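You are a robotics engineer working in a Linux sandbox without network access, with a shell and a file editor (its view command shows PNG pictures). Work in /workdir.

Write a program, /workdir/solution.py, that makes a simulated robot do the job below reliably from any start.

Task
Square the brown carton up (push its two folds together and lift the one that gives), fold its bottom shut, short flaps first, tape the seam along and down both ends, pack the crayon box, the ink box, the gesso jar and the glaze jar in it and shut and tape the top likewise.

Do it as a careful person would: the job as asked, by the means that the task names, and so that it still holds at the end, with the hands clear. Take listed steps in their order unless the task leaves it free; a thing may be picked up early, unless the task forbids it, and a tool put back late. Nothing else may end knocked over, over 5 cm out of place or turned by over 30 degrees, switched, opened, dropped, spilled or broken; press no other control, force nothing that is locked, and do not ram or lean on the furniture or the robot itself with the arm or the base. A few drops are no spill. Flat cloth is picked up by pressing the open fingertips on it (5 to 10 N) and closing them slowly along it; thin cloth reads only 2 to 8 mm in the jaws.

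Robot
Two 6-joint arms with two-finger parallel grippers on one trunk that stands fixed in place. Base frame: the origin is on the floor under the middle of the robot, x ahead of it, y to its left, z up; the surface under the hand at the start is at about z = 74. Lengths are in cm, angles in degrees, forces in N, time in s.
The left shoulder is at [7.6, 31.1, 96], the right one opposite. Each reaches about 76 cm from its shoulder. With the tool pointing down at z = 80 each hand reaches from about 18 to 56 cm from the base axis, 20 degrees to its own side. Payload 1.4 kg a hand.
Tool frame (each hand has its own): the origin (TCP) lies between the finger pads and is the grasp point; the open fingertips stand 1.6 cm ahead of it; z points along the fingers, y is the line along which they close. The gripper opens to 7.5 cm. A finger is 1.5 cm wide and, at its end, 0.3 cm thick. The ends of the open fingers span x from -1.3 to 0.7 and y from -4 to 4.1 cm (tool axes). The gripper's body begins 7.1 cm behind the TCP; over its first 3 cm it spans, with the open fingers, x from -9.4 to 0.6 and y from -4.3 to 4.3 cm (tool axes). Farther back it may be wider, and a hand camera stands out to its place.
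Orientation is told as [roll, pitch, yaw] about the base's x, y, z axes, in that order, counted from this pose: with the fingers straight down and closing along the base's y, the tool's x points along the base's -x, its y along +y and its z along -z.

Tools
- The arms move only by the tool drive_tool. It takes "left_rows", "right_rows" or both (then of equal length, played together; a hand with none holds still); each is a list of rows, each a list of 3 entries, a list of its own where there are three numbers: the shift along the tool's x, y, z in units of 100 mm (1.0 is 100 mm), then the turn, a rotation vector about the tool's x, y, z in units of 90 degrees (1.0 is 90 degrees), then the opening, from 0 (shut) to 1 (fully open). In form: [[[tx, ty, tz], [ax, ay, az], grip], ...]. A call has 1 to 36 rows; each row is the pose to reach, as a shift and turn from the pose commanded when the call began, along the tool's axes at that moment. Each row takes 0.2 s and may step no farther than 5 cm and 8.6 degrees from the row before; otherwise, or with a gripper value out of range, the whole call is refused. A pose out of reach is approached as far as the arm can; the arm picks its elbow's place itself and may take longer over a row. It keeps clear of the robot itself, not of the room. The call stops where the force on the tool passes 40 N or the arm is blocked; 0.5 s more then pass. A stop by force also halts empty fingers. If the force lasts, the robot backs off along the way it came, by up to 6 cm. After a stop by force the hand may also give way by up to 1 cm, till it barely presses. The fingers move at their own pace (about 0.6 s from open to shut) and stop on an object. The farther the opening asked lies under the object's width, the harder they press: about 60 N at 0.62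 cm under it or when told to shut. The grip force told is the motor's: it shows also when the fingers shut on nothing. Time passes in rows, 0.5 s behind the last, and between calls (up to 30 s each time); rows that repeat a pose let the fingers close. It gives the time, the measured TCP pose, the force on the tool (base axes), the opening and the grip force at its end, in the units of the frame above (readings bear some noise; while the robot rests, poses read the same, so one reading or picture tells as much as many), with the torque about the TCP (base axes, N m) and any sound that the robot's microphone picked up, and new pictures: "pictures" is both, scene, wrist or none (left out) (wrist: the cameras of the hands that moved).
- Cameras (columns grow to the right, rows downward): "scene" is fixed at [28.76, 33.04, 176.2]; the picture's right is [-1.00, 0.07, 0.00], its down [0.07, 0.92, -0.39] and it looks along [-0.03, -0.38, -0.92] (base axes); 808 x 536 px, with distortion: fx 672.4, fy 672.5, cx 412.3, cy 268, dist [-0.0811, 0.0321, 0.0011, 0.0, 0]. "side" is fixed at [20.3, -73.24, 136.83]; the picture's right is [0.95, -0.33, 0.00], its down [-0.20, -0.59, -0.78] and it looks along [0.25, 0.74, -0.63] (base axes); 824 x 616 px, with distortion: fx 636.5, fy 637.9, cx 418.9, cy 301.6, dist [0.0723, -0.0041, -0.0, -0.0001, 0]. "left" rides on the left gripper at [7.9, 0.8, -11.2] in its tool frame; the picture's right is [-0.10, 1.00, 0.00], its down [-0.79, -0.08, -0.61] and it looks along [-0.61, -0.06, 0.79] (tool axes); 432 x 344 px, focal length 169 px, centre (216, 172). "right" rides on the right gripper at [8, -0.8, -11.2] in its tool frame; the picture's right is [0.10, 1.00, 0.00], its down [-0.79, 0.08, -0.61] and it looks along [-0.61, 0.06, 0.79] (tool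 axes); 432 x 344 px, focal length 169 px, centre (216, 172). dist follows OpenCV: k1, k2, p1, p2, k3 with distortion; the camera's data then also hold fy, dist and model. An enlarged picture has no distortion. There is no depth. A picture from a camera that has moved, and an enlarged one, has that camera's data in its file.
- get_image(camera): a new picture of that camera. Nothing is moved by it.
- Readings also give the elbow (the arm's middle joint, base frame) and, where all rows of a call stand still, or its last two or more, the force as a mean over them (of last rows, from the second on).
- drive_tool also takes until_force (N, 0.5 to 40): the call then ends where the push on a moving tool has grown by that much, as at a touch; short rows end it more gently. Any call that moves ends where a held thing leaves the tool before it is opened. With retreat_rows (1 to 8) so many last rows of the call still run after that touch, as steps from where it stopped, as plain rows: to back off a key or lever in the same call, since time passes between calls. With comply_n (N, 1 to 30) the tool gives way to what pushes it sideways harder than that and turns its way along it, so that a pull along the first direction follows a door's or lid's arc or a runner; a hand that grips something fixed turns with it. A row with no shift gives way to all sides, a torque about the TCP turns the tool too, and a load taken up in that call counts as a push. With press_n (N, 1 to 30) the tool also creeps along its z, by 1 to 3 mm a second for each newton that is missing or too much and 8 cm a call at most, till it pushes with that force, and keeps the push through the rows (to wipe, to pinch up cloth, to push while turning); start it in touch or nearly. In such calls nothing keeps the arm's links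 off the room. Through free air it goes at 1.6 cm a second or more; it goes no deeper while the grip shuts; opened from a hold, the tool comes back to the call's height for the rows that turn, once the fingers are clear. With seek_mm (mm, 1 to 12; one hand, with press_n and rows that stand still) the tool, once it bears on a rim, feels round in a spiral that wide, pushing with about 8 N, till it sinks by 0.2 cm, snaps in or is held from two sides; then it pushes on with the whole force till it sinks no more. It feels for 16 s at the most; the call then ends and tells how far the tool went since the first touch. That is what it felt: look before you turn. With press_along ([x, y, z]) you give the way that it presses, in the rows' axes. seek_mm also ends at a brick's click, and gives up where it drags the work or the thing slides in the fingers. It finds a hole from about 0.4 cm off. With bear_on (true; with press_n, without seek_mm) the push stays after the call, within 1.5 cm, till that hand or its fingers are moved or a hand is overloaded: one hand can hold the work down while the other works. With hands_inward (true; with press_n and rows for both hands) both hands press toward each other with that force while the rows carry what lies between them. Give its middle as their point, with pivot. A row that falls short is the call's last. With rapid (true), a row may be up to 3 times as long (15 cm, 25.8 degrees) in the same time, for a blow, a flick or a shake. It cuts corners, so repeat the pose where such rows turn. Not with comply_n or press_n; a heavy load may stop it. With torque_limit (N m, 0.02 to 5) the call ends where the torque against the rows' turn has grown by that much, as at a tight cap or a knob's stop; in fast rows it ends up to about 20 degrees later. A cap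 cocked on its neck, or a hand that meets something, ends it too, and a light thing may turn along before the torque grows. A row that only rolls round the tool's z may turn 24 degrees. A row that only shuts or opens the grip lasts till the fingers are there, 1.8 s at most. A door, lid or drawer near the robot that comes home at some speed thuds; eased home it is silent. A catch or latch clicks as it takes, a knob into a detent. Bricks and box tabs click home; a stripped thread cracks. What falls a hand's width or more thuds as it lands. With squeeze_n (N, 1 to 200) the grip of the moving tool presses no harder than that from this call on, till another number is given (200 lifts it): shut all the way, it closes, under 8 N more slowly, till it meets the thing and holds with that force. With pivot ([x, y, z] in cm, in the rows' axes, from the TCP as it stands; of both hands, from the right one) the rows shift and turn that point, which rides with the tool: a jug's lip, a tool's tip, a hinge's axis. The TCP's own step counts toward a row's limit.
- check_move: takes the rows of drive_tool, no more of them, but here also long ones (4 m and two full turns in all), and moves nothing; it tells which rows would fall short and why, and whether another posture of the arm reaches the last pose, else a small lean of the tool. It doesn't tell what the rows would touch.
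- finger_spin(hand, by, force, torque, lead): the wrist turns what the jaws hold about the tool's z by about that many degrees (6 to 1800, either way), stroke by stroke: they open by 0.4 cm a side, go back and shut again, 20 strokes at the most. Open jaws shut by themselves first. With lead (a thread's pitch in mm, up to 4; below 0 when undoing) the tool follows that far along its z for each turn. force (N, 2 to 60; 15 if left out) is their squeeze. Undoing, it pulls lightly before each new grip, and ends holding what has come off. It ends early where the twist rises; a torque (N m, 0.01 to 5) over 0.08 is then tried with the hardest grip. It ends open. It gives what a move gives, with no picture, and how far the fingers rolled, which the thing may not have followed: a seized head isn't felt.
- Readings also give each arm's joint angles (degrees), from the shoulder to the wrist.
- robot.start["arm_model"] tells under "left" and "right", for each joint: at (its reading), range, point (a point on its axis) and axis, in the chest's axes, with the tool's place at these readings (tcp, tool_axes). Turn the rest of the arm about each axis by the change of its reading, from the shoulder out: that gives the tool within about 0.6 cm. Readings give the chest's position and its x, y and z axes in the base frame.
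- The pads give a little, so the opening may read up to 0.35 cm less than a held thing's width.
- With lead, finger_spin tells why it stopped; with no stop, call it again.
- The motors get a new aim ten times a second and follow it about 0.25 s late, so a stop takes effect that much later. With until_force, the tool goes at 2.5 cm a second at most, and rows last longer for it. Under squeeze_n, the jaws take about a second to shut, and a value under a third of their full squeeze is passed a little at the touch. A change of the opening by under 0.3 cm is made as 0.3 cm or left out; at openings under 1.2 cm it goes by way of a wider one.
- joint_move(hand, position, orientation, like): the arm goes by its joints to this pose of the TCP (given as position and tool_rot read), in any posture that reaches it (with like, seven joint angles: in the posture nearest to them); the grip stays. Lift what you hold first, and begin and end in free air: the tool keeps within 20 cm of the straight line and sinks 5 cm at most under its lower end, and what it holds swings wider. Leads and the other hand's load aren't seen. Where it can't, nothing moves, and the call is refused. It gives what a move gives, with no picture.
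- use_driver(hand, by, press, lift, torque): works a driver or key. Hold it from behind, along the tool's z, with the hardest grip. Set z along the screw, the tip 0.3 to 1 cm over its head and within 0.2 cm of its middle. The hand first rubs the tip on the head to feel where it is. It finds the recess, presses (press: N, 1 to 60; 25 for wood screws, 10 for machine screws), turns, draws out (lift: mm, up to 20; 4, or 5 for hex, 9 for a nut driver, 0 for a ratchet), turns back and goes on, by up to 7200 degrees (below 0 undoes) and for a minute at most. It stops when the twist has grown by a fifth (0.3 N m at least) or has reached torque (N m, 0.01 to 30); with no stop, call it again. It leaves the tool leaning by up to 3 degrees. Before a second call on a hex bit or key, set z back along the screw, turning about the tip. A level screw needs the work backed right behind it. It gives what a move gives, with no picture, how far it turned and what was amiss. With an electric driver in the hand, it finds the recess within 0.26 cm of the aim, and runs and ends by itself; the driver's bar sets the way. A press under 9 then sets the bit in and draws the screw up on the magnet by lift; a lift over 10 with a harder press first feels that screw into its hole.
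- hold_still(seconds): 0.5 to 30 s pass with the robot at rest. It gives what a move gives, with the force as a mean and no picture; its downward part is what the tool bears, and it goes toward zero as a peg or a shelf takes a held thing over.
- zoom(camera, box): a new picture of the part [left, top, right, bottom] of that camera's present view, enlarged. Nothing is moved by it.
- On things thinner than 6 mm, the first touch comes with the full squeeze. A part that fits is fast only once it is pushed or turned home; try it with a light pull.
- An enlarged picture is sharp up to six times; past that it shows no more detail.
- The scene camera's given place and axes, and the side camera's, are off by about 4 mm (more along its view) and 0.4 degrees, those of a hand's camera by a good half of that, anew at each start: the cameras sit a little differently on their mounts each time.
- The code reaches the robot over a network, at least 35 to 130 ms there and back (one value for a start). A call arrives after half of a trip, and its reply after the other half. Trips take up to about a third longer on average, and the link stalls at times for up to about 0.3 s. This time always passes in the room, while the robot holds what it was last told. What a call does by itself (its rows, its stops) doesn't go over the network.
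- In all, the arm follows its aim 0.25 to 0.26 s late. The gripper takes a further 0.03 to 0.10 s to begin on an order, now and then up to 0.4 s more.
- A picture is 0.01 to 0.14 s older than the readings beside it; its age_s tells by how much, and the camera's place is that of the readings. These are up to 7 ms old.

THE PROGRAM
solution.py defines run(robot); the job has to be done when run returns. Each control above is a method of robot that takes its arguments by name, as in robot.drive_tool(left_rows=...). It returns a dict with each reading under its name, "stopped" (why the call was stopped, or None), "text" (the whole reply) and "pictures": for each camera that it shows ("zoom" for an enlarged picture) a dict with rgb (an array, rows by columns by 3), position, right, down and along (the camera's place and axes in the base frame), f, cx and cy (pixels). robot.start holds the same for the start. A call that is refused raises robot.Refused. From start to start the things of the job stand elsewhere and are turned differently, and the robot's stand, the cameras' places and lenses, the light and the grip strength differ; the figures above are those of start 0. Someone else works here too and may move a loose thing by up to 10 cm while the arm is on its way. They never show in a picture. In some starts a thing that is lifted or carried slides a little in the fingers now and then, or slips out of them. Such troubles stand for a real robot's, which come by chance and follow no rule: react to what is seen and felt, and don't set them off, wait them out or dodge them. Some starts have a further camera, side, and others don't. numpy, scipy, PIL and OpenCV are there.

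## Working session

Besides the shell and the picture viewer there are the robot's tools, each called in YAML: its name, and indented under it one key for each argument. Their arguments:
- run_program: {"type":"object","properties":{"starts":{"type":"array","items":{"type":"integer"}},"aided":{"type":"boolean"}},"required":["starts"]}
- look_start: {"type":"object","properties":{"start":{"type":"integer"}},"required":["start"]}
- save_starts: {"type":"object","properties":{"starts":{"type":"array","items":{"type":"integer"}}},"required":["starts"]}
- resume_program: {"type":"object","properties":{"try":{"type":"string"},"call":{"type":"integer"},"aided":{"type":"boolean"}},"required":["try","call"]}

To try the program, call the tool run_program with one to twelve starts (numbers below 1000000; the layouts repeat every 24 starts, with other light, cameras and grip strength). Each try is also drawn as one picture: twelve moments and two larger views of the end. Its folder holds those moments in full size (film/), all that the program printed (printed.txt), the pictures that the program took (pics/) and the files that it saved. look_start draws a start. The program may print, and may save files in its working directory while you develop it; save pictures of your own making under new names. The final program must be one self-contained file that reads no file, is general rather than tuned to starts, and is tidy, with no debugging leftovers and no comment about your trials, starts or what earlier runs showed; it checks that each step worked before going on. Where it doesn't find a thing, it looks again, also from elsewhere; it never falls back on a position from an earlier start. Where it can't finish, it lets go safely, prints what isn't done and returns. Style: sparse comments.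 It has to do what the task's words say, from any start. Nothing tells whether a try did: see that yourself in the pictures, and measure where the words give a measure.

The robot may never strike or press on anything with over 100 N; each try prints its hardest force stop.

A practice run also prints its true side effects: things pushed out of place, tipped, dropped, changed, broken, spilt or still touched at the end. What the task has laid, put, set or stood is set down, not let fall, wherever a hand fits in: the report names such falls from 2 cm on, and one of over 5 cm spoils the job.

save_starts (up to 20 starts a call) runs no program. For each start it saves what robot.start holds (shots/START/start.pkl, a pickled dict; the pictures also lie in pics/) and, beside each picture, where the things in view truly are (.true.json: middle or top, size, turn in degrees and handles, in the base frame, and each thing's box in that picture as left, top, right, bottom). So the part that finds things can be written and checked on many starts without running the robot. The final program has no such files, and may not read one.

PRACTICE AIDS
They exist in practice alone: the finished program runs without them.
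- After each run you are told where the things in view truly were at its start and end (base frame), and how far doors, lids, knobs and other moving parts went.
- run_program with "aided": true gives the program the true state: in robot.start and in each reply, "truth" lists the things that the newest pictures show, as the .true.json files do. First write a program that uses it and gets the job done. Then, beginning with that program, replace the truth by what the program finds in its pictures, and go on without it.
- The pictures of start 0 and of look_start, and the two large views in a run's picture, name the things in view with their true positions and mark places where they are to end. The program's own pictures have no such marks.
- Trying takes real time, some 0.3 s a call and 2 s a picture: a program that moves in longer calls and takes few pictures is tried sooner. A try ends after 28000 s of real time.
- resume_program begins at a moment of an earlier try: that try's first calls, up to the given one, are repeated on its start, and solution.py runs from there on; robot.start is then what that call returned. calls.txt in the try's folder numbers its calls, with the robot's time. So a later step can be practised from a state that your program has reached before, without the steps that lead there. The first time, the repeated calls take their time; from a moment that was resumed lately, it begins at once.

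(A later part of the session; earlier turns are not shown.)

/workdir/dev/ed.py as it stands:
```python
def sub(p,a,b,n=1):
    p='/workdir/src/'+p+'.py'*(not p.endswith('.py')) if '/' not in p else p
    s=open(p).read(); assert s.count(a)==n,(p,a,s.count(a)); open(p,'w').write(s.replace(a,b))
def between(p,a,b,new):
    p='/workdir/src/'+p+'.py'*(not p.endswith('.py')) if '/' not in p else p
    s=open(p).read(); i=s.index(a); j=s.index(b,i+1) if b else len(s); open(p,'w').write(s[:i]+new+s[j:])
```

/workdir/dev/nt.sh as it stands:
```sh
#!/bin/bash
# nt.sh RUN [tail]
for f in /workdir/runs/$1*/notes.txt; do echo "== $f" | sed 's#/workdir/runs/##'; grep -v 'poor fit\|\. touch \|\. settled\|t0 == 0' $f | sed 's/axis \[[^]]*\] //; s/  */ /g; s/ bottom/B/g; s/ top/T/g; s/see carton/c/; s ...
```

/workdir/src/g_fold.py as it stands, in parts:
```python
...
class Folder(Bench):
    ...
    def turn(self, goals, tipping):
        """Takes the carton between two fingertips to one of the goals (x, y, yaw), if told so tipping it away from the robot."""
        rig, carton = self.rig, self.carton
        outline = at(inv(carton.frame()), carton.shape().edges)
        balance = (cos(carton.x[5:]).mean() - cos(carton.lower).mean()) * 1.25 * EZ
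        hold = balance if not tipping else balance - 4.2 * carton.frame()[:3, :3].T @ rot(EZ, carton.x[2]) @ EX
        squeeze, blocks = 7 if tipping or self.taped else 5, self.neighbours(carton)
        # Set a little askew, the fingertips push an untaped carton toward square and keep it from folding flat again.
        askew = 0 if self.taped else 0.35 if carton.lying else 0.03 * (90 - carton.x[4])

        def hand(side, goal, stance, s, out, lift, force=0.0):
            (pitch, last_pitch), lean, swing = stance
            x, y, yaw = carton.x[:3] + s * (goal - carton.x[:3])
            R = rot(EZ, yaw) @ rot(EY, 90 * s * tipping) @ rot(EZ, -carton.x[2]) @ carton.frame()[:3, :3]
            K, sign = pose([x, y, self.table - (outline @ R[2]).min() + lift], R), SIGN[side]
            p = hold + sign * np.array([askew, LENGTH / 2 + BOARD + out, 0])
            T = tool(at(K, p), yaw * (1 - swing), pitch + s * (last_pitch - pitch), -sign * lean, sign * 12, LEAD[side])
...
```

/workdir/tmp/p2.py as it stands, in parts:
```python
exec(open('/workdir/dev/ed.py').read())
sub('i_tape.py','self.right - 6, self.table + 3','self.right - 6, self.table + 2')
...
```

```bash
cd /workdir; W=150 dev/nt.sh 062 40
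```

```text
== 062_start80/notes.txt
#76 t162 == 2 turn itsB up
#81 t169 c [ 45.45 -23.11 0.6 73.9 92.4 0 0 0 0 ] q 0.60 3 true [ 46.3 -23.2 82.4] corner 92.10 yaw -89.00 {}
#81 t169  stances [ 46 -19 0.] ((62, -5), 48, 0) ((70, 15), 40, 0)
#91 t192  tip 208.98 -95.18
#91 t192 c [ 46.85 -19 -4.05 73.9 85.6 0 0 0 0 ] q 0.49 3 true [ 47.5 -19 87.1] corner 93.80 yaw -94.00 {}
#91 t192 == 3 fold the shortB flaps
#91 t192  make room -5.64 [ 46 -19 0.] 3.99
#96 t217 c [ 46.85 -19 -3.6 73.9 86 0 0 0 0 ] q 0.56 3 true [ 47.5 -19 87.1] corner 93.80 yaw -94.00 {}
#96 t217  stances [ 46 -19 0.] ((30, 30), 40, 0) ((30, 30), 40, 0)
#106 t238 c [ 46.1 -18.85 -0.9 73.9 96.4 0 0 0 0 ] q 0.48 3 true [ 46.8 -18.9 87.1] corner 83.10 yaw -91.00 {}
#111 t248 c [ 46.1 -18.95 -0.45 73.9 97.2 0 0 0 0 ] q 0.55 3 true [ 46.8 -18.9 87.1] corner 83.10 yaw -91.00 {}
#111 t248  stances (38, 25, -0.5) (30, 25, 1)
#119 t275 c [ 46.75 -18.95 0.6 73.9 91.4 0 70 0 74 ] q 0.44 3 true [ 47.5 -19.05 87.1 ] corner 87.60 yaw -90.00 {leftB: 72, rightB: 71}
#119 t275 == 4 fold the nearB flap
#124 t287 c [ 46.7 -18.9 0.6 73.9 92.6 0 70 0 74 ] q 0.44 3 true [ 47.5 -19.05 87.1 ] corner 87.60 yaw -90.00 {leftB: 72, rightB: 71}
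#124 t287  None
#140 t324 c [ 47.1 -18.75 0.6 73.9 91.6 -2 70 42 74 ] q 0.40 3 true [ 47.75 -18.9 87.1 ] corner 88.00 yaw -90.00 {leftB: 88, rightB: 84, frontB: 41}
#140 t324 == 5 fold the farB flap
#144 t334 c [ 47.05 -18.8 0.45 73.9 91.6 -2 70 42 74 ] q 0.44 3 true [ 47.75 -18.9 87.1 ] corner 88.00 yaw -90.00 {leftB: 88, rightB: 84, frontB: 41}
#144 t334  [ 46 -22 50.]
#157 t372 c [ 46.05 -22.5 49.55 73.9 90 42 70 38 74 ] q 0.43 3 true [ 46.9 -22.55 87.1 ] corner 89.70 yaw -40.00 {backB: 42, leftB: 86, rightB: 86, fr
```

```bash
cd /workdir; python3 - <<'E'
exec(open('/workdir/dev/ed.py').read())
sub('g_fold','askew = 0 if self.taped else 0.35 if carton.lying else 0.03 * (90 - carton.x[4])','askew = 0 if self.taped else 0.2 * carton.lying + 0.03 * (90 - carton.x[4])')
E
grep -l "left the tool" runs/0[45]*/notes.txt | while read f; do echo "== $f"; grep -B2 -A7 "STOP.*left the tool" $f | grep -v "PRINT\|poor fit" | sed 's/axis \[[^]]*\] //; s/  */ /g' | cut -c1-160; done | head -90
```

```text
== runs/055_start27/notes.txt
#255 t653 see crayon box [ 47.9 17.5 -87.5 73.65] q 0.75 2 true [48.5 17.5 75.2] -87.00 0
#270 t686 see crayon box [40.95 2.95 29.5 73.65] q 0.73 2 true [41.7 3. 75.2] 30.00 0
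#276 t698 STOP stopped in row 10 (right hand): the held thing left the tool; the commanded pose is now the measured one
#276 t698 THUD
#276 t698 self.achieve(lambda: self.pack(thing), lambda: thing not in self.loose)
 ~~~~~~~~~^^^^^^^
 File "solution.py", line 1617, in pack
 self.hover(carton, lambda: slot(ENTRY, 0, 1.5))
 ~~~~~~~~~~^^^^^^^^^^^^^^^^^^^^^^^^^^^^^^^^^^^^^
 File "solution.py", line 1019, in hover
== runs/056_start37/notes.txt
#451 t1080 == 17 tape the top
#455 t1096 see tape gun [ 42.79 -39.85 42. 73.9 ] q 0.68 2 handle [ 35.17 -50.21] true [ 34.6 -50.6 76.9] 41.00 0
#460 t1105 STOP stopped in row 5 (right hand): the held thing left the tool; the commanded pose is now the measured one
#463 t1107 see tape gun [ 42.69 -40.55 44.8 73.9 ] q 0.69 2 handle [ 35.58 -51.27] true [ 35.1 -51.7 76.9] 44.00 0
#470 t1121 see carton [ 41.55 -17.05 46.5 73.9 89.8 42. 70. 42. 70. ] q 0.40 3 true [ 41.4 -17.3 79.3] age 0 corner 89.80 yaw -44.00 tilt 90 {'left bottom': 89,
#474 t1136 see tape gun [ 42.64 -40.5 45.6 73.9 ] q 0.66 2 handle [ 35.68 -51.32] true [ 35.1 -51.7 76.9] 44.00 0
#483 t1158 see carton [ 41.45 -16.95 46.65 73.9 90.6 42. 70. 42. 70. ] q 0.43 2 true [ 41.4 -17.3 79.3] age 0 corner 89.80 yaw -44.00 tilt 90 {'left bottom': 89
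#486 t1158 . gauge [ 0.5 -0.3 -0.75 -3.3 1.2 1.35 0. ] [0.56 0.05 1. ] 3
#489 t1169 . hold [ 0.03 5.64 -0.36]
== runs/056_start47/notes.txt
#144 t389 see tape gun [ 57.6 -49.5 -0.6 73.65] q 0.68 2 handle [ 44.97 -51.97] true [ 44.3 -52.2 76.9] -1.00 0
#155 t410 see tape gun [ 49.55 -43.93 42.4 73.65] q 0.68 2 handle [ 41.99 -54.35] true [ 41.4 -54.9 76.9] 42.00 0
#160 t419 STOP stopped in row 5 (right hand): the held thing left the tool; the commanded pose is now the measured one
#163 t422 see tape gun [ 49.3 -44.96 43.4 73.65] q 0.69 2 handle [ 41.93 -55.51] true [ 41.5 -56.1 76.9] 44.00 0
#170 t436 see carton [ 42.1 -15.75 44.7 73.65 89. 42. 70. 42. 74. ] q 0.38 3 true [ 41.8 -16. 87.1] age 0 corner 90.00 yaw -45.00 tilt 90 {'back bottom': 42, 'f
#174 t451 see tape gun [ 49.25 -44.96 44. 73.65] q 0.68 2 handle [ 41.99 -55.58] true [ 41.5 -56.1 76.9] 44.00 0
#184 t474 see carton [ 42.25 -16.15 45. 73.65 95.8 42. 70. 42. 70. ] q 0.40 2 true [ 41.8 -16. 87.1] age 0 corner 90.00 yaw -45.00 tilt 90 {'back bottom': 42, '
#187 t474 . gauge [0.15 0.1 0. 0.3 0.45 1.05 0.4 ] [ 0.63 -0.02 0.93] 3
#190 t484 . hold [ 0.11 5.36 -0.18]
== runs/056_start66/notes.txt
#317 t753 see ink box [ 70.8 18.95 -23.5 73.95] q 0.64 2 true [71.3 19. 75.8] 156.00 0
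#321 t756 see ink box [ 70.85 19.35 -26. 73.95] q 0.40 2 true [71.3 19. 75.8] 156.00 0
#328 t769 STOP stopped in row 10 (left hand): the held thing left the tool; the commanded pose is now the measured one
#336 t780 . fallen [(array([53.33, -0.19, 4.5 , 73.95]), 0.6331844950970024), (array([53.33, 0.26, 4.5 , 73.95]), 0.3885168352079486)]
#339 t780 see ink box [53.33 -0.29 4.5 73.95] q 0.68 3 true [53.8 -0.3 75.8] -176.00 0
#343 t789 see ink box [53.33 -0.29 4. 73.95] q 0.68 2 true [53.8 -0.3 75.8] -176.00 0
#359 t822 see ink box [47. 2.65 7.5 73.95] q 0.68 2 true [47.4 2.8 75.8] -173.00 0
#368 t838 see carton [ 44.1 -18.9 19.85 73.95 90. 0. 0. 0. 0. ] q 0.39 2 true [ 44.35 -18.9 79.2 ] age 1 corner 89.80 yaw -70.00 tilt 90 {'left bottom': 89, 'fr
#369 t844 . down (17.3, 0, 1.5) [0.01 0.05 0.03] -0.04 4.46
== runs/057_start55/notes.txt
#348 t854 see gesso jar [33.05 4.85 0. 74.2 ] q 0.85 2 true [33.9 4.8 76. ] -89.00 0
#352 t859 see gesso jar [33.25 4.95 0. 74.2 ] q 0.83 2 true [33.9 4.8 76. ] -89.00 0
#359 t872 STOP stopped in row 13 (right hand): the held thing left the tool; the commanded pose is now the measured one
#359 t872 THUD drive_tool
#367 t883 . fallen [(array([34.85, -3.32, 0. , 74.2 ]), 0.6743795898547167), (array([ 29.55, -19.52, -84. , 74.2 ]), 0.37474150145137414)]
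#370 t883 see gesso jar [34.85 -3.32 0. 74.2 ] q 0.80 3 true [35.6 -3.4 76. ] -163.00 0
#374 t892 see gesso jar [34.65 -3.32 0. 74.2 ] q 0.71 2 true [35.6 -3.4 76. ] -163.00 0
#383 t906 see carton [ 39.95 -23.15 6.55 74.2 89.8 0. 0. 0. 0. ] q 0.44 2 true [ 40.7 -23.25 79.2 ] age 0 corner 89.80 yaw -83.00 tilt 90 {'front bottom': 90, '
#384 t912 . down (17.3, 0, 1.5) [ 0.08 0.03 -0.13] 0.10 4.89
== runs/057_start58/notes.txt
#144 t371 see tape gun [ 55.3 -40.05 0. 73.65] q 0.68 2 handle [ 42.7 -42.65] true [ 42. -42.7 76.9] 0.00 0
#155 t391 see tape gun [ 49.83 -35.25 35.6 73.65] q 0.69 2 handle [ 41.1 -44.7] true [ 40.5 -45.1 76.9] 36.00 0
#160 t400 STOP stopped in row 5 (right hand): the held thing left the tool; the commanded pose is now the measured one
#163 t403 see tape gun [ 49.27 -37.43 33.2 73.65] q 0.68 2 handle [ 40.15 -46.5 ] true [ 39.5 -46.8 76.9] 33.00 0
#170 t418 see carton [ 41.8 -15.6 43.2 73.65 88.4 42. 70. 42. 70. ] q 0.35 3 true [ 41.4 -15.85 87.1 ] age 0 corner 89.90 yaw -44.00 tilt 90 {'back bottom': 42,
#174 t433 see tape gun [ 49.27 -37.53 33. 73.65] q 0.68 2 handle [ 40.12 -46.57] true [ 39.5 -46.8 76.9] 33.00 0
#183 t455 see carton [ 41.8 -16.1 45.45 73.65 93.2 42. 70. 42. 70. ] q 0.41 2 true [ 41.4 -15.85 87.1 ] age 0 corner 89.90 yaw -44.00 tilt 90 {'back bottom': 42
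#186 t455 . gauge [ 0.2 0.05 -0.1 0.15 0.3 2.85 -0.8 ] [ 0.6 -0.05 0.99] 3
#189 t466 . hold [ 0.28 5.27 -0.28]
--
#314 t756 see ink box [ 63.5 21.8 147. 73.65] q 0.82 1 true [63.2 22. 75.8] 147.00 0
#318 t766 see ink box [ 63.85 22.25 145.5 73.65] q 0.48 2 true [63.2 22. 75.8] 147.00 0
#325 t779 STOP stopped in row 14 (left hand): the held thing left the tool; the commanded pose is now the measured one
#325 t779 THUD drive_tool
#333 t791 . fallen [(array([ 43.08, 0.88, 185.5 , 73.65]), 0.5357184888348926), (array([ 42.33, 1.78, 185.5 , 73.65]), 0.28688616501731495)]
#336 t791 see ink box [ 43.03 1.28 186. 73.65] q 0.56 3 true [42.8 0.8 75.8] -175.00 0
#340 t803 see ink box [ 43.53 0.58 185. 73.65] q 0.64 2 true [42.8 0.8 75.8] -175.00 0
#356 t836 see ink box [ 38.95 3.05 -152. 73.65] q 0.71 2 true [38.6 3. 75.8] -151.00 0
```

```bash
cd /workdir; ls; wc -l src/*.py; cat dev/mk2.py
```

```text
__pycache__
dev
pics
runs
shots
solution.py
src
start0
tmp
  228 src/a_geometry.py
  228 src/b_view.py
  181 src/c_rig.py
  108 src/d_calibrate.py
  138 src/e_things.py
  211 src/f_bench.py
  231 src/g_fold.py
  127 src/h_hold.py
  199 src/i_tape.py
  116 src/j_pack.py
  121 src/k_job.py
 1888 total
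"""mk2.py LAST [RUN FIRST] [extra.py]"""
import sys,glob,pickle,base64
a=[x for x in sys.argv[1:] if not x.endswith('.py')]; ex=[x for x in sys.argv[1:] if x.endswith('.py')]
src=''.join(open(f).read() for f in sorted(glob.glob('/workdir/src/*.py')))+open('/workdir/dev/tail.py').read()+''.join('\n\n'+open(f).read() for f in ex)
last=int(a[0]); first=base=0; state=''
if len(a)>1:
    run=glob.glob(f'/workdir/runs/{a[1]}*')[0]; first=int(a[2])
    base,blob=pickle.load(open(run+'/log.pkl','rb'))['marks'][first]; state=base64.b64encode(blob).decode()
    print('resume',run.split('/')[-1],'call',base)
open('/workdir/solution.py','w').write(src+f'\nFIRST, LAST, BASE, STATE = {first}, {last}, {base}, {state!r}\n')
compile(open('/workdir/solution.py').read(),'solution.py','exec')
```

```bash
cd /workdir; cat src/a_geometry.py src/b_view.py src/c_rig.py
```

```text
"""Squares up a carton, tapes its bottom, packs the paint kit in it and tapes the top.

Lengths are in cm, angles in degrees, forces in N. Poses are 4 x 4 matrices in the base frame,
as the cameras see it once arms and cameras have been calibrated against each other.
"""
import re
from copy import deepcopy
from itertools import product

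import cv2
import numpy as np
from scipy import ndimage
from scipy.spatial.transform import Rotation

EX, EY, EZ = np.eye(3)
ZERO = np.zeros(3)
DOWN = np.diag([-1.0, 1.0, -1.0])
SIGN = {'left': 1.0, 'right': -1.0}
OTHER = {'left': 'right', 'right': 'left'}


class Trouble(Exception):
    """A step did not go as planned."""


# ---------------------------------------------------------------- geometry

def norm(v):
    return np.linalg.norm(v, axis=-1)


def unit(v):
    return np.asarray(v, float) / norm(v)[..., None]


def sin(a):
    return np.sin(np.radians(a))


def cos(a):
    return np.cos(np.radians(a))


def bearing(v):
    return np.degrees(np.arctan2(v[1], v[0]))


def wrap(a, period=360.0):
    return (a + period / 2) % period - period / 2


def rot(axis, angle=1.0):
    return cv2.Rodrigues(np.asarray(axis, float) * np.radians(angle))[0]


def rotvec(R):
    return np.degrees(Rotation.from_matrix(R).as_rotvec())


def pose(p=(0, 0, 0), R=np.eye(3)):
    T = np.eye(4)
    T[:3, :3], T[:3, 3] = R, p
    return T


def level(p, yaw=0.0):
    return pose(p, rot(EZ, yaw))


def nudge(x):
    return pose(x[:3], rot(x[3:]))


def inv(T):
    return pose(-T[:3, :3].T @ T[:3, 3], T[:3, :3].T)


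def at(T, p):
    return np.asarray(p, float) @ T[:3, :3].T + T[:3, 3]


def moved(T, shift):
    return pose(T[:3, 3] + shift, T[:3, :3])


def apart(A, B):
    """The distance and the turn between two poses."""
    trace = np.trace(A[:3, :3].T @ B[:3, :3])
    return norm(A[:3, 3] - B[:3, 3]), np.degrees(np.arccos(np.clip((trace - 1) / 2, -1, 1)))


def blend(A, B, s):
    return pose(A[:3, 3] * (1 - s) + B[:3, 3] * s, A[:3, :3] @ rot(rotvec(A[:3, :3].T @ B[:3, :3]), s))


def axes(z, x):
    z = unit(z)
    x = unit(x - z * np.dot(x, z))
    return np.column_stack([x, np.cross(z, x), z])


def tool(p, yaw=0.0, pitch=0.0, roll=0.0, twist=0.0, point=(0, 0, 0)):
    """The tool with its `point` at p; from straight down, pitch points it ahead and roll to the left."""
    R = rot(EZ, yaw) @ rot(EY, -pitch) @ rot(EX, roll) @ DOWN @ rot(EZ, twist)
    return pose(p - R @ point, R)


def carried(T, balls):
    return np.column_stack([at(T, balls[:, :3]), balls[:, 3]])


def beads(a, b, radius, count):
    return np.column_stack([np.linspace(a, b, count), np.full(count, radius)])


def ball_gap(A, B):
    return (norm(A[:, None, :3] - B[None, :, :3]) - A[:, None, 3] - B[None, :, 3]).min()


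class Block:
    """A box to keep clear of."""

    def __init__(self, T, low, high):
        self.back, self.low, self.high = inv(T), np.array(low, float), np.array(high, float)

    def gap(self, balls):
        P = at(self.back, balls[:, :3])
        out = np.maximum(self.low - P, P - self.high)
        return (norm(np.maximum(out, 0)) + np.minimum(out.max(1), 0) - balls[:, 3]).min()


# ---------------------------------------------------------------- arms

FINGER = np.array([(0, 0.15, 1.1, 0.55), (-0.6, 0.4, -0.6, 1.0), (-0.8, 0.7, -2.6, 1.3), (-3.0, 0.7, -2.8, 1.2),
                   (-1.0, 1.2, -5.2, 1.6), (-5.0, 1.0, -4.8, 1.5), (-8.2, 1.2, -6.2, 1.7)])
PALM = np.array([(x, y, -8.2, 2.0) for x in (-7.6, -4.4, -1.2) for y in (-2.6, 2.6)]
                + [(-4.4, 0, -12, 3.2), (-4.4, 0, -16.6, 3.8), (8.5, 0, -12, 2.4), (5, 0, -13.2, 1.2), (1.5, 0, -14, 1.2)])
SPAN = 7.5
TIP = np.array([0, 0, 1.6])


def hand_balls(grip):
    finger = FINGER + [0, grip * SPAN / 2, 0, 0]
    return np.vstack([finger, finger * [1, -1, 1, 1], PALM])


class Arm:
    """Kinematics, softness and calibration of one arm. Joints: turn, shoulder, elbow, pitch, swing, roll."""
    UPPER, FORE, BEND, WRIST, HAND, OFFSET = 26.4, 25.22, 13.76, 7.39, 16.64, 4.39
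    LOW = np.array([-148.0, -88, 24, -88, 2, -118])
    HIGH = np.array([173.0, 118, 175, 88, 178, 118])
    # Degrees per N m: what the motors give, and what gives behind them without showing in the readings.
    GIVE = np.degrees(1 / np.array([350, 350, 350, 13.5, 13.5, 10]))
    FLEX = np.array([0, 0.04, 0.04, 0.25, 0.75, 1.0])

    def __init__(self, side):
        self.sign = -SIGN[side]
        self.base = np.array([6.0, 30.0 * SIGN[side], 96.0])
        self.calibrate(np.zeros(18))

    def calibrate(self, x):
        self.offsets, self.mount = x[:6], nudge(x[6:12])
        self.stand = pose(self.base) @ nudge(x[12:]) @ pose(-self.base)

    def links(self, q):
        """A point on each joint's axis, those axes and the tool, for an ideal arm."""
        s, turned = self.sign, rot(EZ, self.sign * q[0])
        pitched = turned @ rot(EY, q[1] + q[2] + q[3])
        shoulder = self.base + 2.0 * turned[:, 0]
        elbow = shoulder + self.UPPER * turned @ rot(EY, q[1])[:, 2]
        wrist = elbow + self.FORE * turned @ rot(EY, q[1] + q[2] - self.BEND)[:, 2]
        swing = wrist + self.WRIST * pitched[:, 2]
        R = pitched @ rot(EX, s * (q[4] - 90)) @ rot(EZ, s * q[5])
        return (np.array([self.base, shoulder, elbow, wrist, swing, swing]),
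                np.array([s * EZ, *[turned[:, 1]] * 3, s * pitched[:, 0], s * R[:, 2]]),
                pose(swing + R @ [self.OFFSET, 0, self.HAND], R))

    def ideal_joints(self, T):
        s, R = self.sign, T[:3, :3]
        v = T[:3, 3] - R @ [self.OFFSET, 0, self.HAND] - self.base
        M = rot(EZ, -bearing(v)) @ R
        pitch = 110 + wrap(bearing([M[2, 2], M[0, 2]]) - 110)
        out, up = norm(v[:2]) - 2.0 - self.WRIST * sin(pitch), v[2] - self.WRIST * cos(pitch)
        stretch = (out ** 2 + up ** 2 - self.UPPER ** 2 - self.FORE ** 2) / (2 * self.UPPER * self.FORE)
        knee = np.degrees(np.arccos(np.clip(stretch, -1, 1)))
        shoulder = bearing([up, out]) - bearing([self.UPPER + self.FORE * cos(knee), self.FORE * sin(knee)])
        elbow = knee + self.BEND - 100 * max(stretch - 1, 0)
        swing = 90 - s * np.degrees(np.arcsin(np.clip(M[1, 2], -1, 1)))
        return np.array([s * bearing(v), shoulder, elbow, pitch - shoulder - elbow, swing, s * bearing([M[1, 1], M[1, 0]])])

    def joints(self, T):
        return self.ideal_joints(inv(self.stand) @ T)

    def place(self, q):
        return self.stand @ self.links(q)[2]

    def sag(self, q):
        P, A, T = self.links(q)
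        masses = [(1.0, (P[1] + P[2]) / 2, 2), (1.0, (P[2] + P[3]) / 2, 3), (0.5, P[4], 4), (0.9, at(T, [-3, 0, -10]), 6)]
        lever = sum(kg * (p - P) * (np.arange(6) < above)[:, None] for kg, p, above in masses)
        return self.FLEX * 0.0981 * (A[:, 1] * lever[:, 0] - A[:, 0] * lever[:, 1])

    def to_readings(self, T):
        q = self.joints(T)
        return self.links(q - self.offsets - self.sag(q))[2]

    def from_readings(self, T, command=None):
        q = self.ideal_joints(T)
        strain = 0 if command is None else (q - self.ideal_joints(command)) * self.FLEX / self.GIVE
        return self.place(q + self.offsets + self.sag(q + self.offsets) + strain)

    def pushing(self, T, *loads):
        """The aim under which the tool stands at T while it exerts each (force, point of the tool)."""
        q = self.joints(T)
        P, A, U = self.links(q)
        torque = sum((A * np.cross(at(U, point) - P, force)).sum(1) for force, point in loads) / 100
        return self.place(q + (self.GIVE + self.FLEX) * torque)

    def margin(self, q):
        return min(np.minimum(a - self.LOW, self.HIGH - a).min() for a in (q, q - self.offsets))

    def balls(self, q, grip=0.0, load=None):
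        """Hand, load, wrist motor, forearm and, as the last five, the upper arm."""
        P, A, T = self.links(q)
        hand = hand_balls(grip) if load is None else np.vstack([hand_balls(grip), load])
        motor = beads(P[4] - 5 * self.sign * A[4], P[4] - 7.5 * self.sign * A[4], 3.3, 2)
        return carried(self.stand, np.vstack([carried(T, hand), motor, beads(P[4], P[3], 4.2, 3), beads(P[3], P[2], 4.2, 6)[1:],
                                              beads(P[2], P[1], 4.8, 6)[1:]]))
# ---------------------------------------------------------------- pictures

# Ranges of hue (degrees), saturation and value.
COLOURS = {'card': ((24, 46), (60, 190), (25, 300)), 'mat': ((105, 180), (25, 140), (40, 300)),
           'blue': ((198, 268), (30, 300), (20, 300)), 'red': ((-40, 14), (45, 300), (25, 300)),
           'yellow': ((38, 64), (120, 300), (90, 300)), 'white': ((-99, 400), (-99, 32), (195, 300)),
           'tape': ((20, 44), (110, 300), (20, 300)), 'dark': ((-99, 400), (-99, 300), (-99, 105))}


class View:
    """A picture with its camera, and the balls that stand for the robot in it."""

    def __init__(self, picture, T=None, robot=np.zeros((0, 4))):
        self.picture, self.robot = picture, robot
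        self.rgb = np.ascontiguousarray(picture['rgb'], np.uint8)
        self.size = np.array(self.rgb.shape[1::-1])
        self.T = pose(picture['position'], axes(picture['along'], np.array(picture['right']))) if T is None else T
        self.eye = self.T[:3, 3]
        self.K = np.array([[picture['f'], 0, picture['cx'] - 0.5], [0, picture.get('fy', picture['f']), picture['cy'] - 0.5], [0, 0, 1]])
        self.dist = np.array(picture.get('dist', np.zeros(5)), float)
        self.cache = {}

    def at(self, T):
        return View(self.picture, T, self.robot)

    def scale(self, p):
        return self.K[0, 0] / norm(p - self.eye)

    def pixels(self, P):
        Q = (np.asarray(P) - self.eye) @ self.T[:3, :3]
        depth = np.maximum(Q[..., 2], 1e-3)
        x, y = Q[..., 0] / depth, Q[..., 1] / depth
        if self.dist.any():
            k1, k2, p1, p2, k3 = self.dist
            r2 = np.minimum(x * x + y * y, 1.5)
            gain = 1 + r2 * (k1 + r2 * (k2 + r2 * k3))
            x, y = x * gain + 2 * p1 * x * y + p2 * (r2 + 2 * x * x), y * gain + p1 * (r2 + 2 * y * y) + 2 * p2 * x * y
        return np.stack([x * self.K[0, 0] + self.K[0, 2], y * self.K[1, 1] + self.K[1, 2]], -1)

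    def rays(self, uv):
        """Directions in the camera's own axes."""
        flat = cv2.undistortPoints(np.asarray(uv, float).reshape(-1, 1, 2), self.K, self.dist).reshape(-1, 2)
        return unit(np.column_stack([flat, np.ones(len(flat))]))

    def unhidden(self):
        """1 where the robot does not cover the picture."""
        if 'unhidden' not in self.cache:
            width, height = self.size // 4
            rays = self.rays(np.mgrid[:height, :width][::-1].reshape(2, -1).T * 4 + 1.5) @ self.T[:3, :3].T
            to = self.robot[:, :3] - self.eye
            far = norm(to) > self.robot[:, 3] + 2.5
            limit = np.sqrt(1 - ((self.robot[far, 3] + 0.3) / norm(to[far])) ** 2)
            free = (rays @ unit(to[far]).T < limit).all(1).reshape(height, width)
            self.cache['unhidden'] = cv2.resize(free.astype(np.float32), tuple(self.size))
        return self.cache['unhidden']

    def colour(self, name):
        """From -1 to 1: how well each pixel has that colour; 0 where the robot is in the way."""
        if name not in self.cache:
            hsv = cv2.cvtColor(cv2.GaussianBlur(self.rgb, (0, 0), 1.0), cv2.COLOR_RGB2HSV).astype(np.float32)
            hsv[..., 0] = (2 * hsv[..., 0] + 60) % 360 - 60
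            low, high = np.array(COLOURS[name], np.float32).T
            depth = np.minimum(hsv - low, high - hsv) / np.float32([4, 12, 12])
            self.cache[name] = np.clip(depth.min(2), -1, 1) * self.unhidden()
        return self.cache[name]

    def edges(self, blur):
        """Edges as the cosine and sine of twice their direction, spread by `blur` pixels."""
        if 'edges' not in self.cache:
            smooth = cv2.GaussianBlur(self.rgb.astype(np.float32), (0, 0), 1.1)
            dx, dy = cv2.Sobel(smooth, -1, 1, 0), cv2.Sobel(smooth, -1, 0, 1)
            channel = (dx ** 2 + dy ** 2).argmax(2)[..., None]
            dx, dy = (np.take_along_axis(d, channel, 2)[..., 0] for d in (dx, dy))
            strength, angle = cv2.cartToPolar(dx, dy)
            ridge = cv2.Canny(np.int16(4 * dx), np.int16(4 * dy), 20, 40, L2gradient=True) > 0
            weight = ridge * strength ** 2 / (strength ** 2 + 22 ** 2) / np.maximum(abs(np.cos(angle)), abs(np.sin(angle)))
            self.cache['edges'] = -np.dstack([np.cos(2 * angle), np.sin(2 * angle)]) * (weight * self.unhidden())[..., None]
        blur = max(1.0, round(2 * blur) / 2)
        if blur not in self.cache:
            spread = cv2.GaussianBlur(self.cache['edges'], (0, 0), blur) * (2.5 * blur)
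            self.cache[blur] = (spread / (1 + norm(spread) ** 4)[..., None] ** 0.25).astype(np.float32)
        return self.cache[blur]

    def sample(self, layer, P):
        return cv2.remap(layer, self.pixels(P).astype(np.float32), None, cv2.INTER_LINEAR)


class Solid:
    """A convex prism with points strewn along its edges and over its ends."""

    def __init__(self, outline, z0, z1, colour, step):
        A = np.array(outline, float)
        D = np.roll(A, -1, 0) - A
        out = unit(np.column_stack([D[:, 1], -D[:, 0], np.zeros(len(A))]))
        self.planes = np.vstack([np.column_stack([out, -(out[:, :2] * A).sum(1)]), [0, 0, 1, -z1], [0, 0, -1, z0]])
        lines = [(np.r_[a, z], np.r_[d, 0]) for a, d in zip(A, D) for z in (z0, z1)]
        if len(A) == 4:
            lines += [(np.r_[a, z0], (z1 - z0) * EZ) for a in A]
        edges = [(a + s * d, unit(d)) for a, d in lines for n in [round(norm(d) / step + 0.1)] for s in (np.arange(n) + 0.5) / n]
        self.edges, self.along = np.array(edges).transpose(1, 0, 2)
        low, high = A.min(0), A.max(0)
        counts = np.ceil((high - low) / (2 * step)).astype(int)
        grid = low + (high - low) * (np.array(list(np.ndindex(*counts))) + 0.5) / counts
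        grid = grid[(grid @ self.planes[:-2, :2].T + self.planes[:-2, 3] < -0.1).all(1)]
        self.faces = np.array([np.r_[p, z] for p in grid for z in (z0, z1)] if colour else []).reshape(-1, 3)
        self.colour = colour


def slab(low, high, colour, step):
    return Solid([low[:2], (high[0], low[1]), high[:2], (low[0], high[1])], low[2], high[2], colour, step)


def drum(middle, radius, z0, z1, colour, step):
    turns = np.linspace(0, 360, max(8, round(6 * radius / step)), endpoint=False)
    return Solid(np.array(middle) + radius * np.column_stack([cos(turns), sin(turns)]), z0, z1, colour, step)


class Shape:
    """Placed solids, to be compared with pictures."""

    def __init__(self, parts, screens=()):
        self.edges = np.vstack([at(T, solid.edges) for solid, T in parts])
        self.along = np.vstack([solid.along @ T[:3, :3].T for solid, T in parts])
        self.faces = np.vstack([at(T, solid.faces) for solid, T in parts])
        self.colours = np.array([solid.colour for solid, _ in parts for _ in solid.faces])
        planes = [solid.planes @ inv(T) for solid, T in [*parts, *screens]]
        self.planes, self.firsts = np.vstack(planes), np.cumsum([0] + [len(p) for p in planes[:-1]])
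        self.middle = self.edges.mean(0)

    def gap(self, balls):
        outside = self.planes[:, :3] @ balls[:, :3].T + self.planes[:, 3:]
        return (np.maximum.reduceat(outside, self.firsts) - balls[:, 3]).min()

    def visible(self, P, eye):
        outside = self.planes[:, :3] @ P.T + self.planes[:, 3:] + 0.04
        rate = self.planes[:, :3] @ (eye - P).T
        reach = -outside / np.where(rate == 0, 1e-9, rate)
        enter = np.maximum.reduceat(np.where(rate < 0, reach, 0), self.firsts)
        leave = np.minimum.reduceat(np.where(rate >= 0, reach, 1), self.firsts)
        return (np.maximum(enter, 0) >= np.minimum(leave, 1)).all(0)

    def matches(self, view, blur, shifts):
        """The edge points in sight, how much of an edge each stands for, and for each shift how well each is matched."""
        seen = self.visible(self.edges, view.eye)
        P, scale = self.edges[seen], view.scale(self.middle)
        if not len(P):
            return P, np.zeros(0), np.zeros((len(shifts), 0)), np.zeros((len(shifts), 0))
        run = (view.pixels(P + 0.01 * self.along[seen]) - view.pixels(P)) / (0.01 * scale)
        angle = 2 * np.arctan2(run[:, 1], run[:, 0])
        found = view.sample(view.edges(blur * scale), P + shifts[:, None])
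        return (P, np.minimum(1, 1.5 * norm(run)), found[..., 0] * np.cos(angle) + found[..., 1] * np.sin(angle),
                view.sample(view.unhidden(), P + shifts[:, None]))

    def compare(self, view, blur, shifts=np.zeros((1, 3))):
        """For each shift: the match of edges, that of colours, and the share of the shape that is in sight."""
        _, weight, match, sight = self.matches(view, blur, shifts)
        colour, seen = np.zeros(len(shifts)), self.visible(self.faces, view.eye)
        for name in set(self.colours[seen]):
            P = self.faces[seen & (self.colours == name)]
            colour = colour + view.sample(view.colour(name), P + shifts[:, None]).sum(1) / len(self.faces)
        return np.array([match @ weight / len(self.edges), colour, sight @ weight / len(self.edges)])

    def explains(self, views):
        """The length of the pictures' edges that it accounts for, each counted once, less what it wrongly expects."""
        total = 0.0
        for view in views:
            P, _, match, sight = self.matches(view, 0.25, np.zeros((1, 3)))
            uv = view.pixels(P) / view.scale(self.middle)
            total += ((match - 0.3 * sight) / np.maximum(1 - norm(uv[:, None] - uv), 0).sum(1)).sum()
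        return total

    def score(self, views, blur, shifts=np.zeros((1, 3))):
        return sum([1, 0.5, -0.15] @ self.compare(view, blur, shifts) * min(1, view.scale(self.middle) / 7) for view in views)

    def quality(self, views):
        """The share of the edges in sight that is found, likewise of the colour, and how much is in sight."""
        edge, colour, sight = sum(self.compare(view, 0.15)[:, 0] for view in views)
        return edge / max(sight, 1e-3), colour / max(sight, 1e-3), sight


def clearest(shape, views, count):
    worth = lambda view: shape.compare(view, 0.4)[2, 0] * min(view.scale(shape.middle), 9) * unit(view.eye - shape.middle)[2]
    return sorted(views, key=worth, reverse=True)[:count]


def sweep(build, guess, views, reach, turn, turn_step):
    """The best place (x, y, yaw, ...) on a grid round the guess."""
    line = np.arange(-round(reach / 0.7), round(reach / 0.7) + 1) * 0.7
    shifts = np.array([(x, y, 0) for x in line for y in line if x * x + y * y <= (reach + 0.5) ** 2])
    best = (-np.inf, None)
    for yaw in np.arange(-round(turn / turn_step), round(turn / turn_step) + 1) * turn_step:
        x = np.array(guess, float)
        x[2] += yaw
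        scores = build(x).score(views, 0.5, shifts)
        x[:2] += shifts[scores.argmax(), :2]
        best = max(best, (scores.max(), x), key=lambda entry: entry[0])
    return best[1]


def refine(build, guess, views, steps, blurs=(0.4, 0.2, 0.1)):
    """Climbs to the best match, one parameter at a time; a step of 0 leaves a parameter alone."""
    x = np.array(guess, float)
    for blur in blurs:
        best = build(x).score(views, blur)[0]
        for size in (blur, blur / 2):
            for _ in range(5):
                before = best
                for move in np.diag(np.array(steps, float) * size)[np.flatnonzero(steps)]:
                    for trial in (x + move, x - move):
                        score = build(trial).score(views, blur)[0]
                        if score > best:
                            best, x = score, trial
                            break
                if best == before:
                    break
    return x


def colour_plan(views, name, z):
    """How far the views agree on a colour at height z, on a grid of 1 cm. Also gives the grid's points."""
    X, Y = np.mgrid[15:95, -80:50]
    P = np.dstack([X, Y, np.full(X.shape, z)])
    steep = [np.clip(-unit(P - view.eye)[..., 2], 0, 1) ** 2 for view in views]
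    votes = sum(view.sample(view.colour(name), P) * w for view, w in zip(views, steep))
    voters = sum(view.sample(view.unhidden(), P) * w for view, w in zip(views, steep))
    return (votes + voters) / 2 / (voters + 0.1), P[..., :2]


# ---------------------------------------------------------------- moving and looking

TRUNK = [Block(np.eye(4), [-8, -46, 0], [16.4, 46, 86]), Block(np.eye(4), [-8, -3.5, 0], [-1.5, 3.5, 200])]
PARK = {'left': tool([22, 58, 100], 40, 20), 'right': tool([22, -55, 100], -40, 20)}


def spaced(last, stations, cm, deg):
    """Steps of at most that size from the hands' last poses through the stations."""
    steps = []
    for station in stations:
        count = int((np.array([apart(last[side], T) for side, T in station.items()]) / [cm, deg]).max()) + 1
        steps += [{side: blend(last[side], T, (i + 1) / count) for side, T in station.items()} for i in range(count)]
        last = station
    return steps


class Rig:
    """The robot, spoken to in calibrated poses."""

    def __init__(self, robot):
        self.robot, self.now = robot, robot.start
        self.arm = {side: Arm(side) for side in SIGN}
        self.sent = {side: self.reading(side) for side in SIGN}
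        self.grip = {side: min(1.0, self.width(side) / SPAN) for side in SIGN}
        self.load, self.weight, self.aims = dict.fromkeys(SIGN), dict.fromkeys(SIGN, (ZERO, ZERO)), {}
        self.adrift, self.stop = set(), {}
        self.lens = {camera: View(robot.start['pictures'][camera]) for camera in ('scene', *SIGN)}
        self.mount = {side: inv(self.sent[side]) @ self.lens[side].T for side in SIGN}
        self.scene_error = np.eye(4)
        self.heard = ''

    def reading(self, side):
        R = Rotation.from_euler('xyz', self.now[side + '_tool_rot'], degrees=True).as_matrix()
        return pose(self.now[side + '_position'], R @ DOWN)

    def tcp(self, side):
        return self.arm[side].from_readings(self.reading(side), self.sent[side])

    def aim(self, side):
        return self.aims[side] if side in self.aims else self.tcp(side)

    def width(self, side):
        return self.now[side + '_grip_width']

    def balls(self, side, loaded=True):
        arm = self.arm[side]
        return arm.balls(arm.joints(self.tcp(side)), min(1.0, self.width(side) / SPAN), self.load[side] if loaded else None)

    def play(self, steps, **options):
        """Sends the hands through their poses, a step to a row, bearing what they carry."""
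        told = [{side: self.arm[side].to_readings(self.arm[side].pushing(T, self.weight[side])) for side, T in step.items()} for step in steps]
        told, self.heard = spaced(self.sent, told, 4.9, 8.5), ''
        while told:
            batch, told = told[:36], told[36:]
            rows = {side + '_rows': [[(D[:3, 3] / 10).tolist(), (rotvec(D[:3, :3]) / 90).tolist(), float(self.grip[side])]
                                     for D in (inv(self.sent[side]) @ step[side] for step in batch)] for side in batch[0]}
            try:
                self.now = self.robot.drive_tool(pictures='none', **rows, **options)
            except self.robot.Refused as refusal:
                raise Trouble(f'a move was refused: {refusal}')
            self.heard += str(self.now.get('heard') or '')
            self.stop.update({side: self.tcp(side) for side in SIGN if self.now['stopped'] or self.width(side) > 1})
            short = np.zeros(2)
            if self.now['stopped'] or 'out of reach' in self.now['text']:
                short = np.array(re.findall(r'short by ([\d.]+) cm and ([\d.]+) deg', self.now['text']) or [(9, 9)], float)
                self.adrift = set(SIGN)
            if self.now['stopped'] or (short > [1, 3]).any():
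                self.sent.update({side: self.reading(side) for side in batch[0]})
                self.aims.update({side: self.tcp(side) for side in batch[0]})
                raise Trouble(f'a move was cut short: {self.now["stopped"] or "out of reach"}')
            self.sent.update(batch[-1])
        self.aims.update(steps[-1])

    def glide(self, *stations, cm=2.5, deg=6.0, rest=0, **options):
        """Straight moves through the stations, each a pose for one hand or both."""
        for station in stations:
            for side, T in station.items():
                if self.arm[side].margin(self.arm[side].joints(T)) < 0:
                    raise Trouble(f'a pose is out of reach of the {side} arm')
        steps = spaced({side: self.aim(side) for side in SIGN}, stations, cm, deg)
        self.play(steps + steps[-1:] * rest, **options)

    def settle(self, poses, points, within=0.07):
        """Corrects the aims until each hand's point stands where its pose has it. Returns the corrections."""
        trims = dict.fromkeys(poses, ZERO)
        for _ in range(6):
            self.glide({side: moved(T, trims[side]) for side, T in poses.items()}, cm=1.0, rest=1)
            misses = {side: at(T, points[side]) - at(self.tcp(side), points[side]) for side, T in poses.items()}
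            if all(abs(miss[2]) < within and norm(miss) < 3 * within for miss in misses.values()):
                break
            trims = {side: np.clip(trims[side] + 0.8 * misses[side], -1.2, 1.2) for side in poses}
        return trims

    def jaws(self, side, grip, **options):
        self.grip[side] = grip
        self.play([{side: self.aim(side)}] * 2, **options)
        return self.width(side)

    def wait(self, seconds):
        self.now = self.robot.hold_still(seconds=seconds)

    def clearance(self, side, q, blocks, other=None, grip=None, load=None):
        balls = self.arm[side].balls(q, self.grip[side] if grip is None else grip, self.load[side] if load is None else load)
        gaps = [block.gap(balls) for block in blocks] + [block.gap(balls[:-5]) - 1 for block in TRUNK]
        return min(gaps + ([] if other is None else [ball_gap(balls, other) - 1.5]))

    def route(self, side, start, goal, blocks):
        """Postures that lead round the blocks and the other arm."""
        arm, other = self.arm[side], self.balls(OTHER[side]) + [0, 0, 0, 3.5]
        room = lambda q: self.clearance(side, q, blocks, other)
        ends = [(q, room(q)) for q in (start, goal)]
        need = lambda q: min([3.0] + [gap - 0.3 + 0.06 * norm(q - end) for end, gap in ends])

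        def free(a, b):
            shares = np.linspace(0, 1, int(abs(b - a).max() / 2.5) + 2)[1:]
            return all(room(q) >= need(q) for q in a + np.outer(shares, b - a))

        if free(start, goal):
            return [start, goal]
        random, trees = np.random.default_rng(0), ([[start]], [[goal]])
        for attempt in range(1500):
            tree, far = trees[attempt % 2], trees[1 - attempt % 2]
            q = start + (goal - start) * random.random() + random.normal(size=6) * min(45, 10 + attempt / 4)
            branch = min(tree, key=lambda b: norm(b[-1] - q))
            q = branch[-1] + (q - branch[-1]) * min(1, 40 / norm(q - branch[-1]))
            if arm.margin(q) > 5 and free(branch[-1], q):
                tree.append(branch + [q])
                link = min(far, key=lambda b: norm(b[-1] - q))
                if free(q, link[-1]):
                    way = (tree[-1] + link[::-1])[::1 if attempt % 2 == 0 else -1]
                    short, i = way[:1], 0
                    while i < len(way) - 1:
                        i = next(j for j in range(len(way) - 1, i, -1) if j == i + 1 or free(way[i], way[j]))
                        short.append(way[i])
                    return short
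        raise Trouble(f'the {side} arm finds no free way')

    def travel(self, side, T, blocks, cm=3.8, deg=7.5):
        arm = self.arm[side]
        if arm.margin(arm.joints(T)) < 0:
            raise Trouble(f'a pose is out of reach of the {side} arm')
        way = self.route(side, arm.joints(self.aim(side)), arm.joints(T), blocks)
        path = []
        for a, b in zip(way, way[1:]):
            probe = [arm.place(q) for q in np.linspace(a, b, 11)]
            count = int(10 * (np.array([apart(A, B) for A, B in zip(probe, probe[1:])]) / [cm, deg]).max()) + 1
            path += [arm.place(q) for q in np.linspace(a, b, count + 1)[1:]]
        self.play([{side: T} for T in path + path[-1:]])
        if side in self.adrift:
            self.anchor(side)

    def anchor(self, side):
        """After a stop the pose that the arm was last told is unknown; an absolute move sets it anew."""
        T = self.sent[side]
        angles = Rotation.from_matrix(T[:3, :3] @ DOWN).as_euler('xyz', degrees=True)
        try:
            self.now = self.robot.joint_move(hand=side, position=T[:3, 3].tolist(), orientation=angles.tolist(),
                                             like=list(self.now[side + '_joint angles']))
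            self.adrift.discard(side)
        except self.robot.Refused:
            pass

    def camera_pose(self, camera):
        if camera == 'scene':
            return self.lens[camera].T @ self.scene_error
        return self.tcp(camera) @ self.mount[camera] @ self.arm[camera].mount

    def view(self, camera, target=None, radius=None):
        """A new picture; with a target, enlarged to that radius round it."""
        T = self.camera_pose(camera)
        if target is None:
            picture = self.robot.get_image(camera=camera)['pictures'][camera]
        else:
            whole = self.lens[camera].at(T)
            half = np.clip(radius * whole.scale(target) / whole.size[1], 0.08, 0.5) * whole.size
            middle = np.clip(whole.pixels(target), half, whole.size - half)
            box = np.r_[middle - half, middle + half].astype(int).tolist()
            picture = self.robot.zoom(camera=camera, box=box)['pictures']['zoom']
        return View(picture, T, np.vstack([self.balls(side, False) for side in SIGN]))
```

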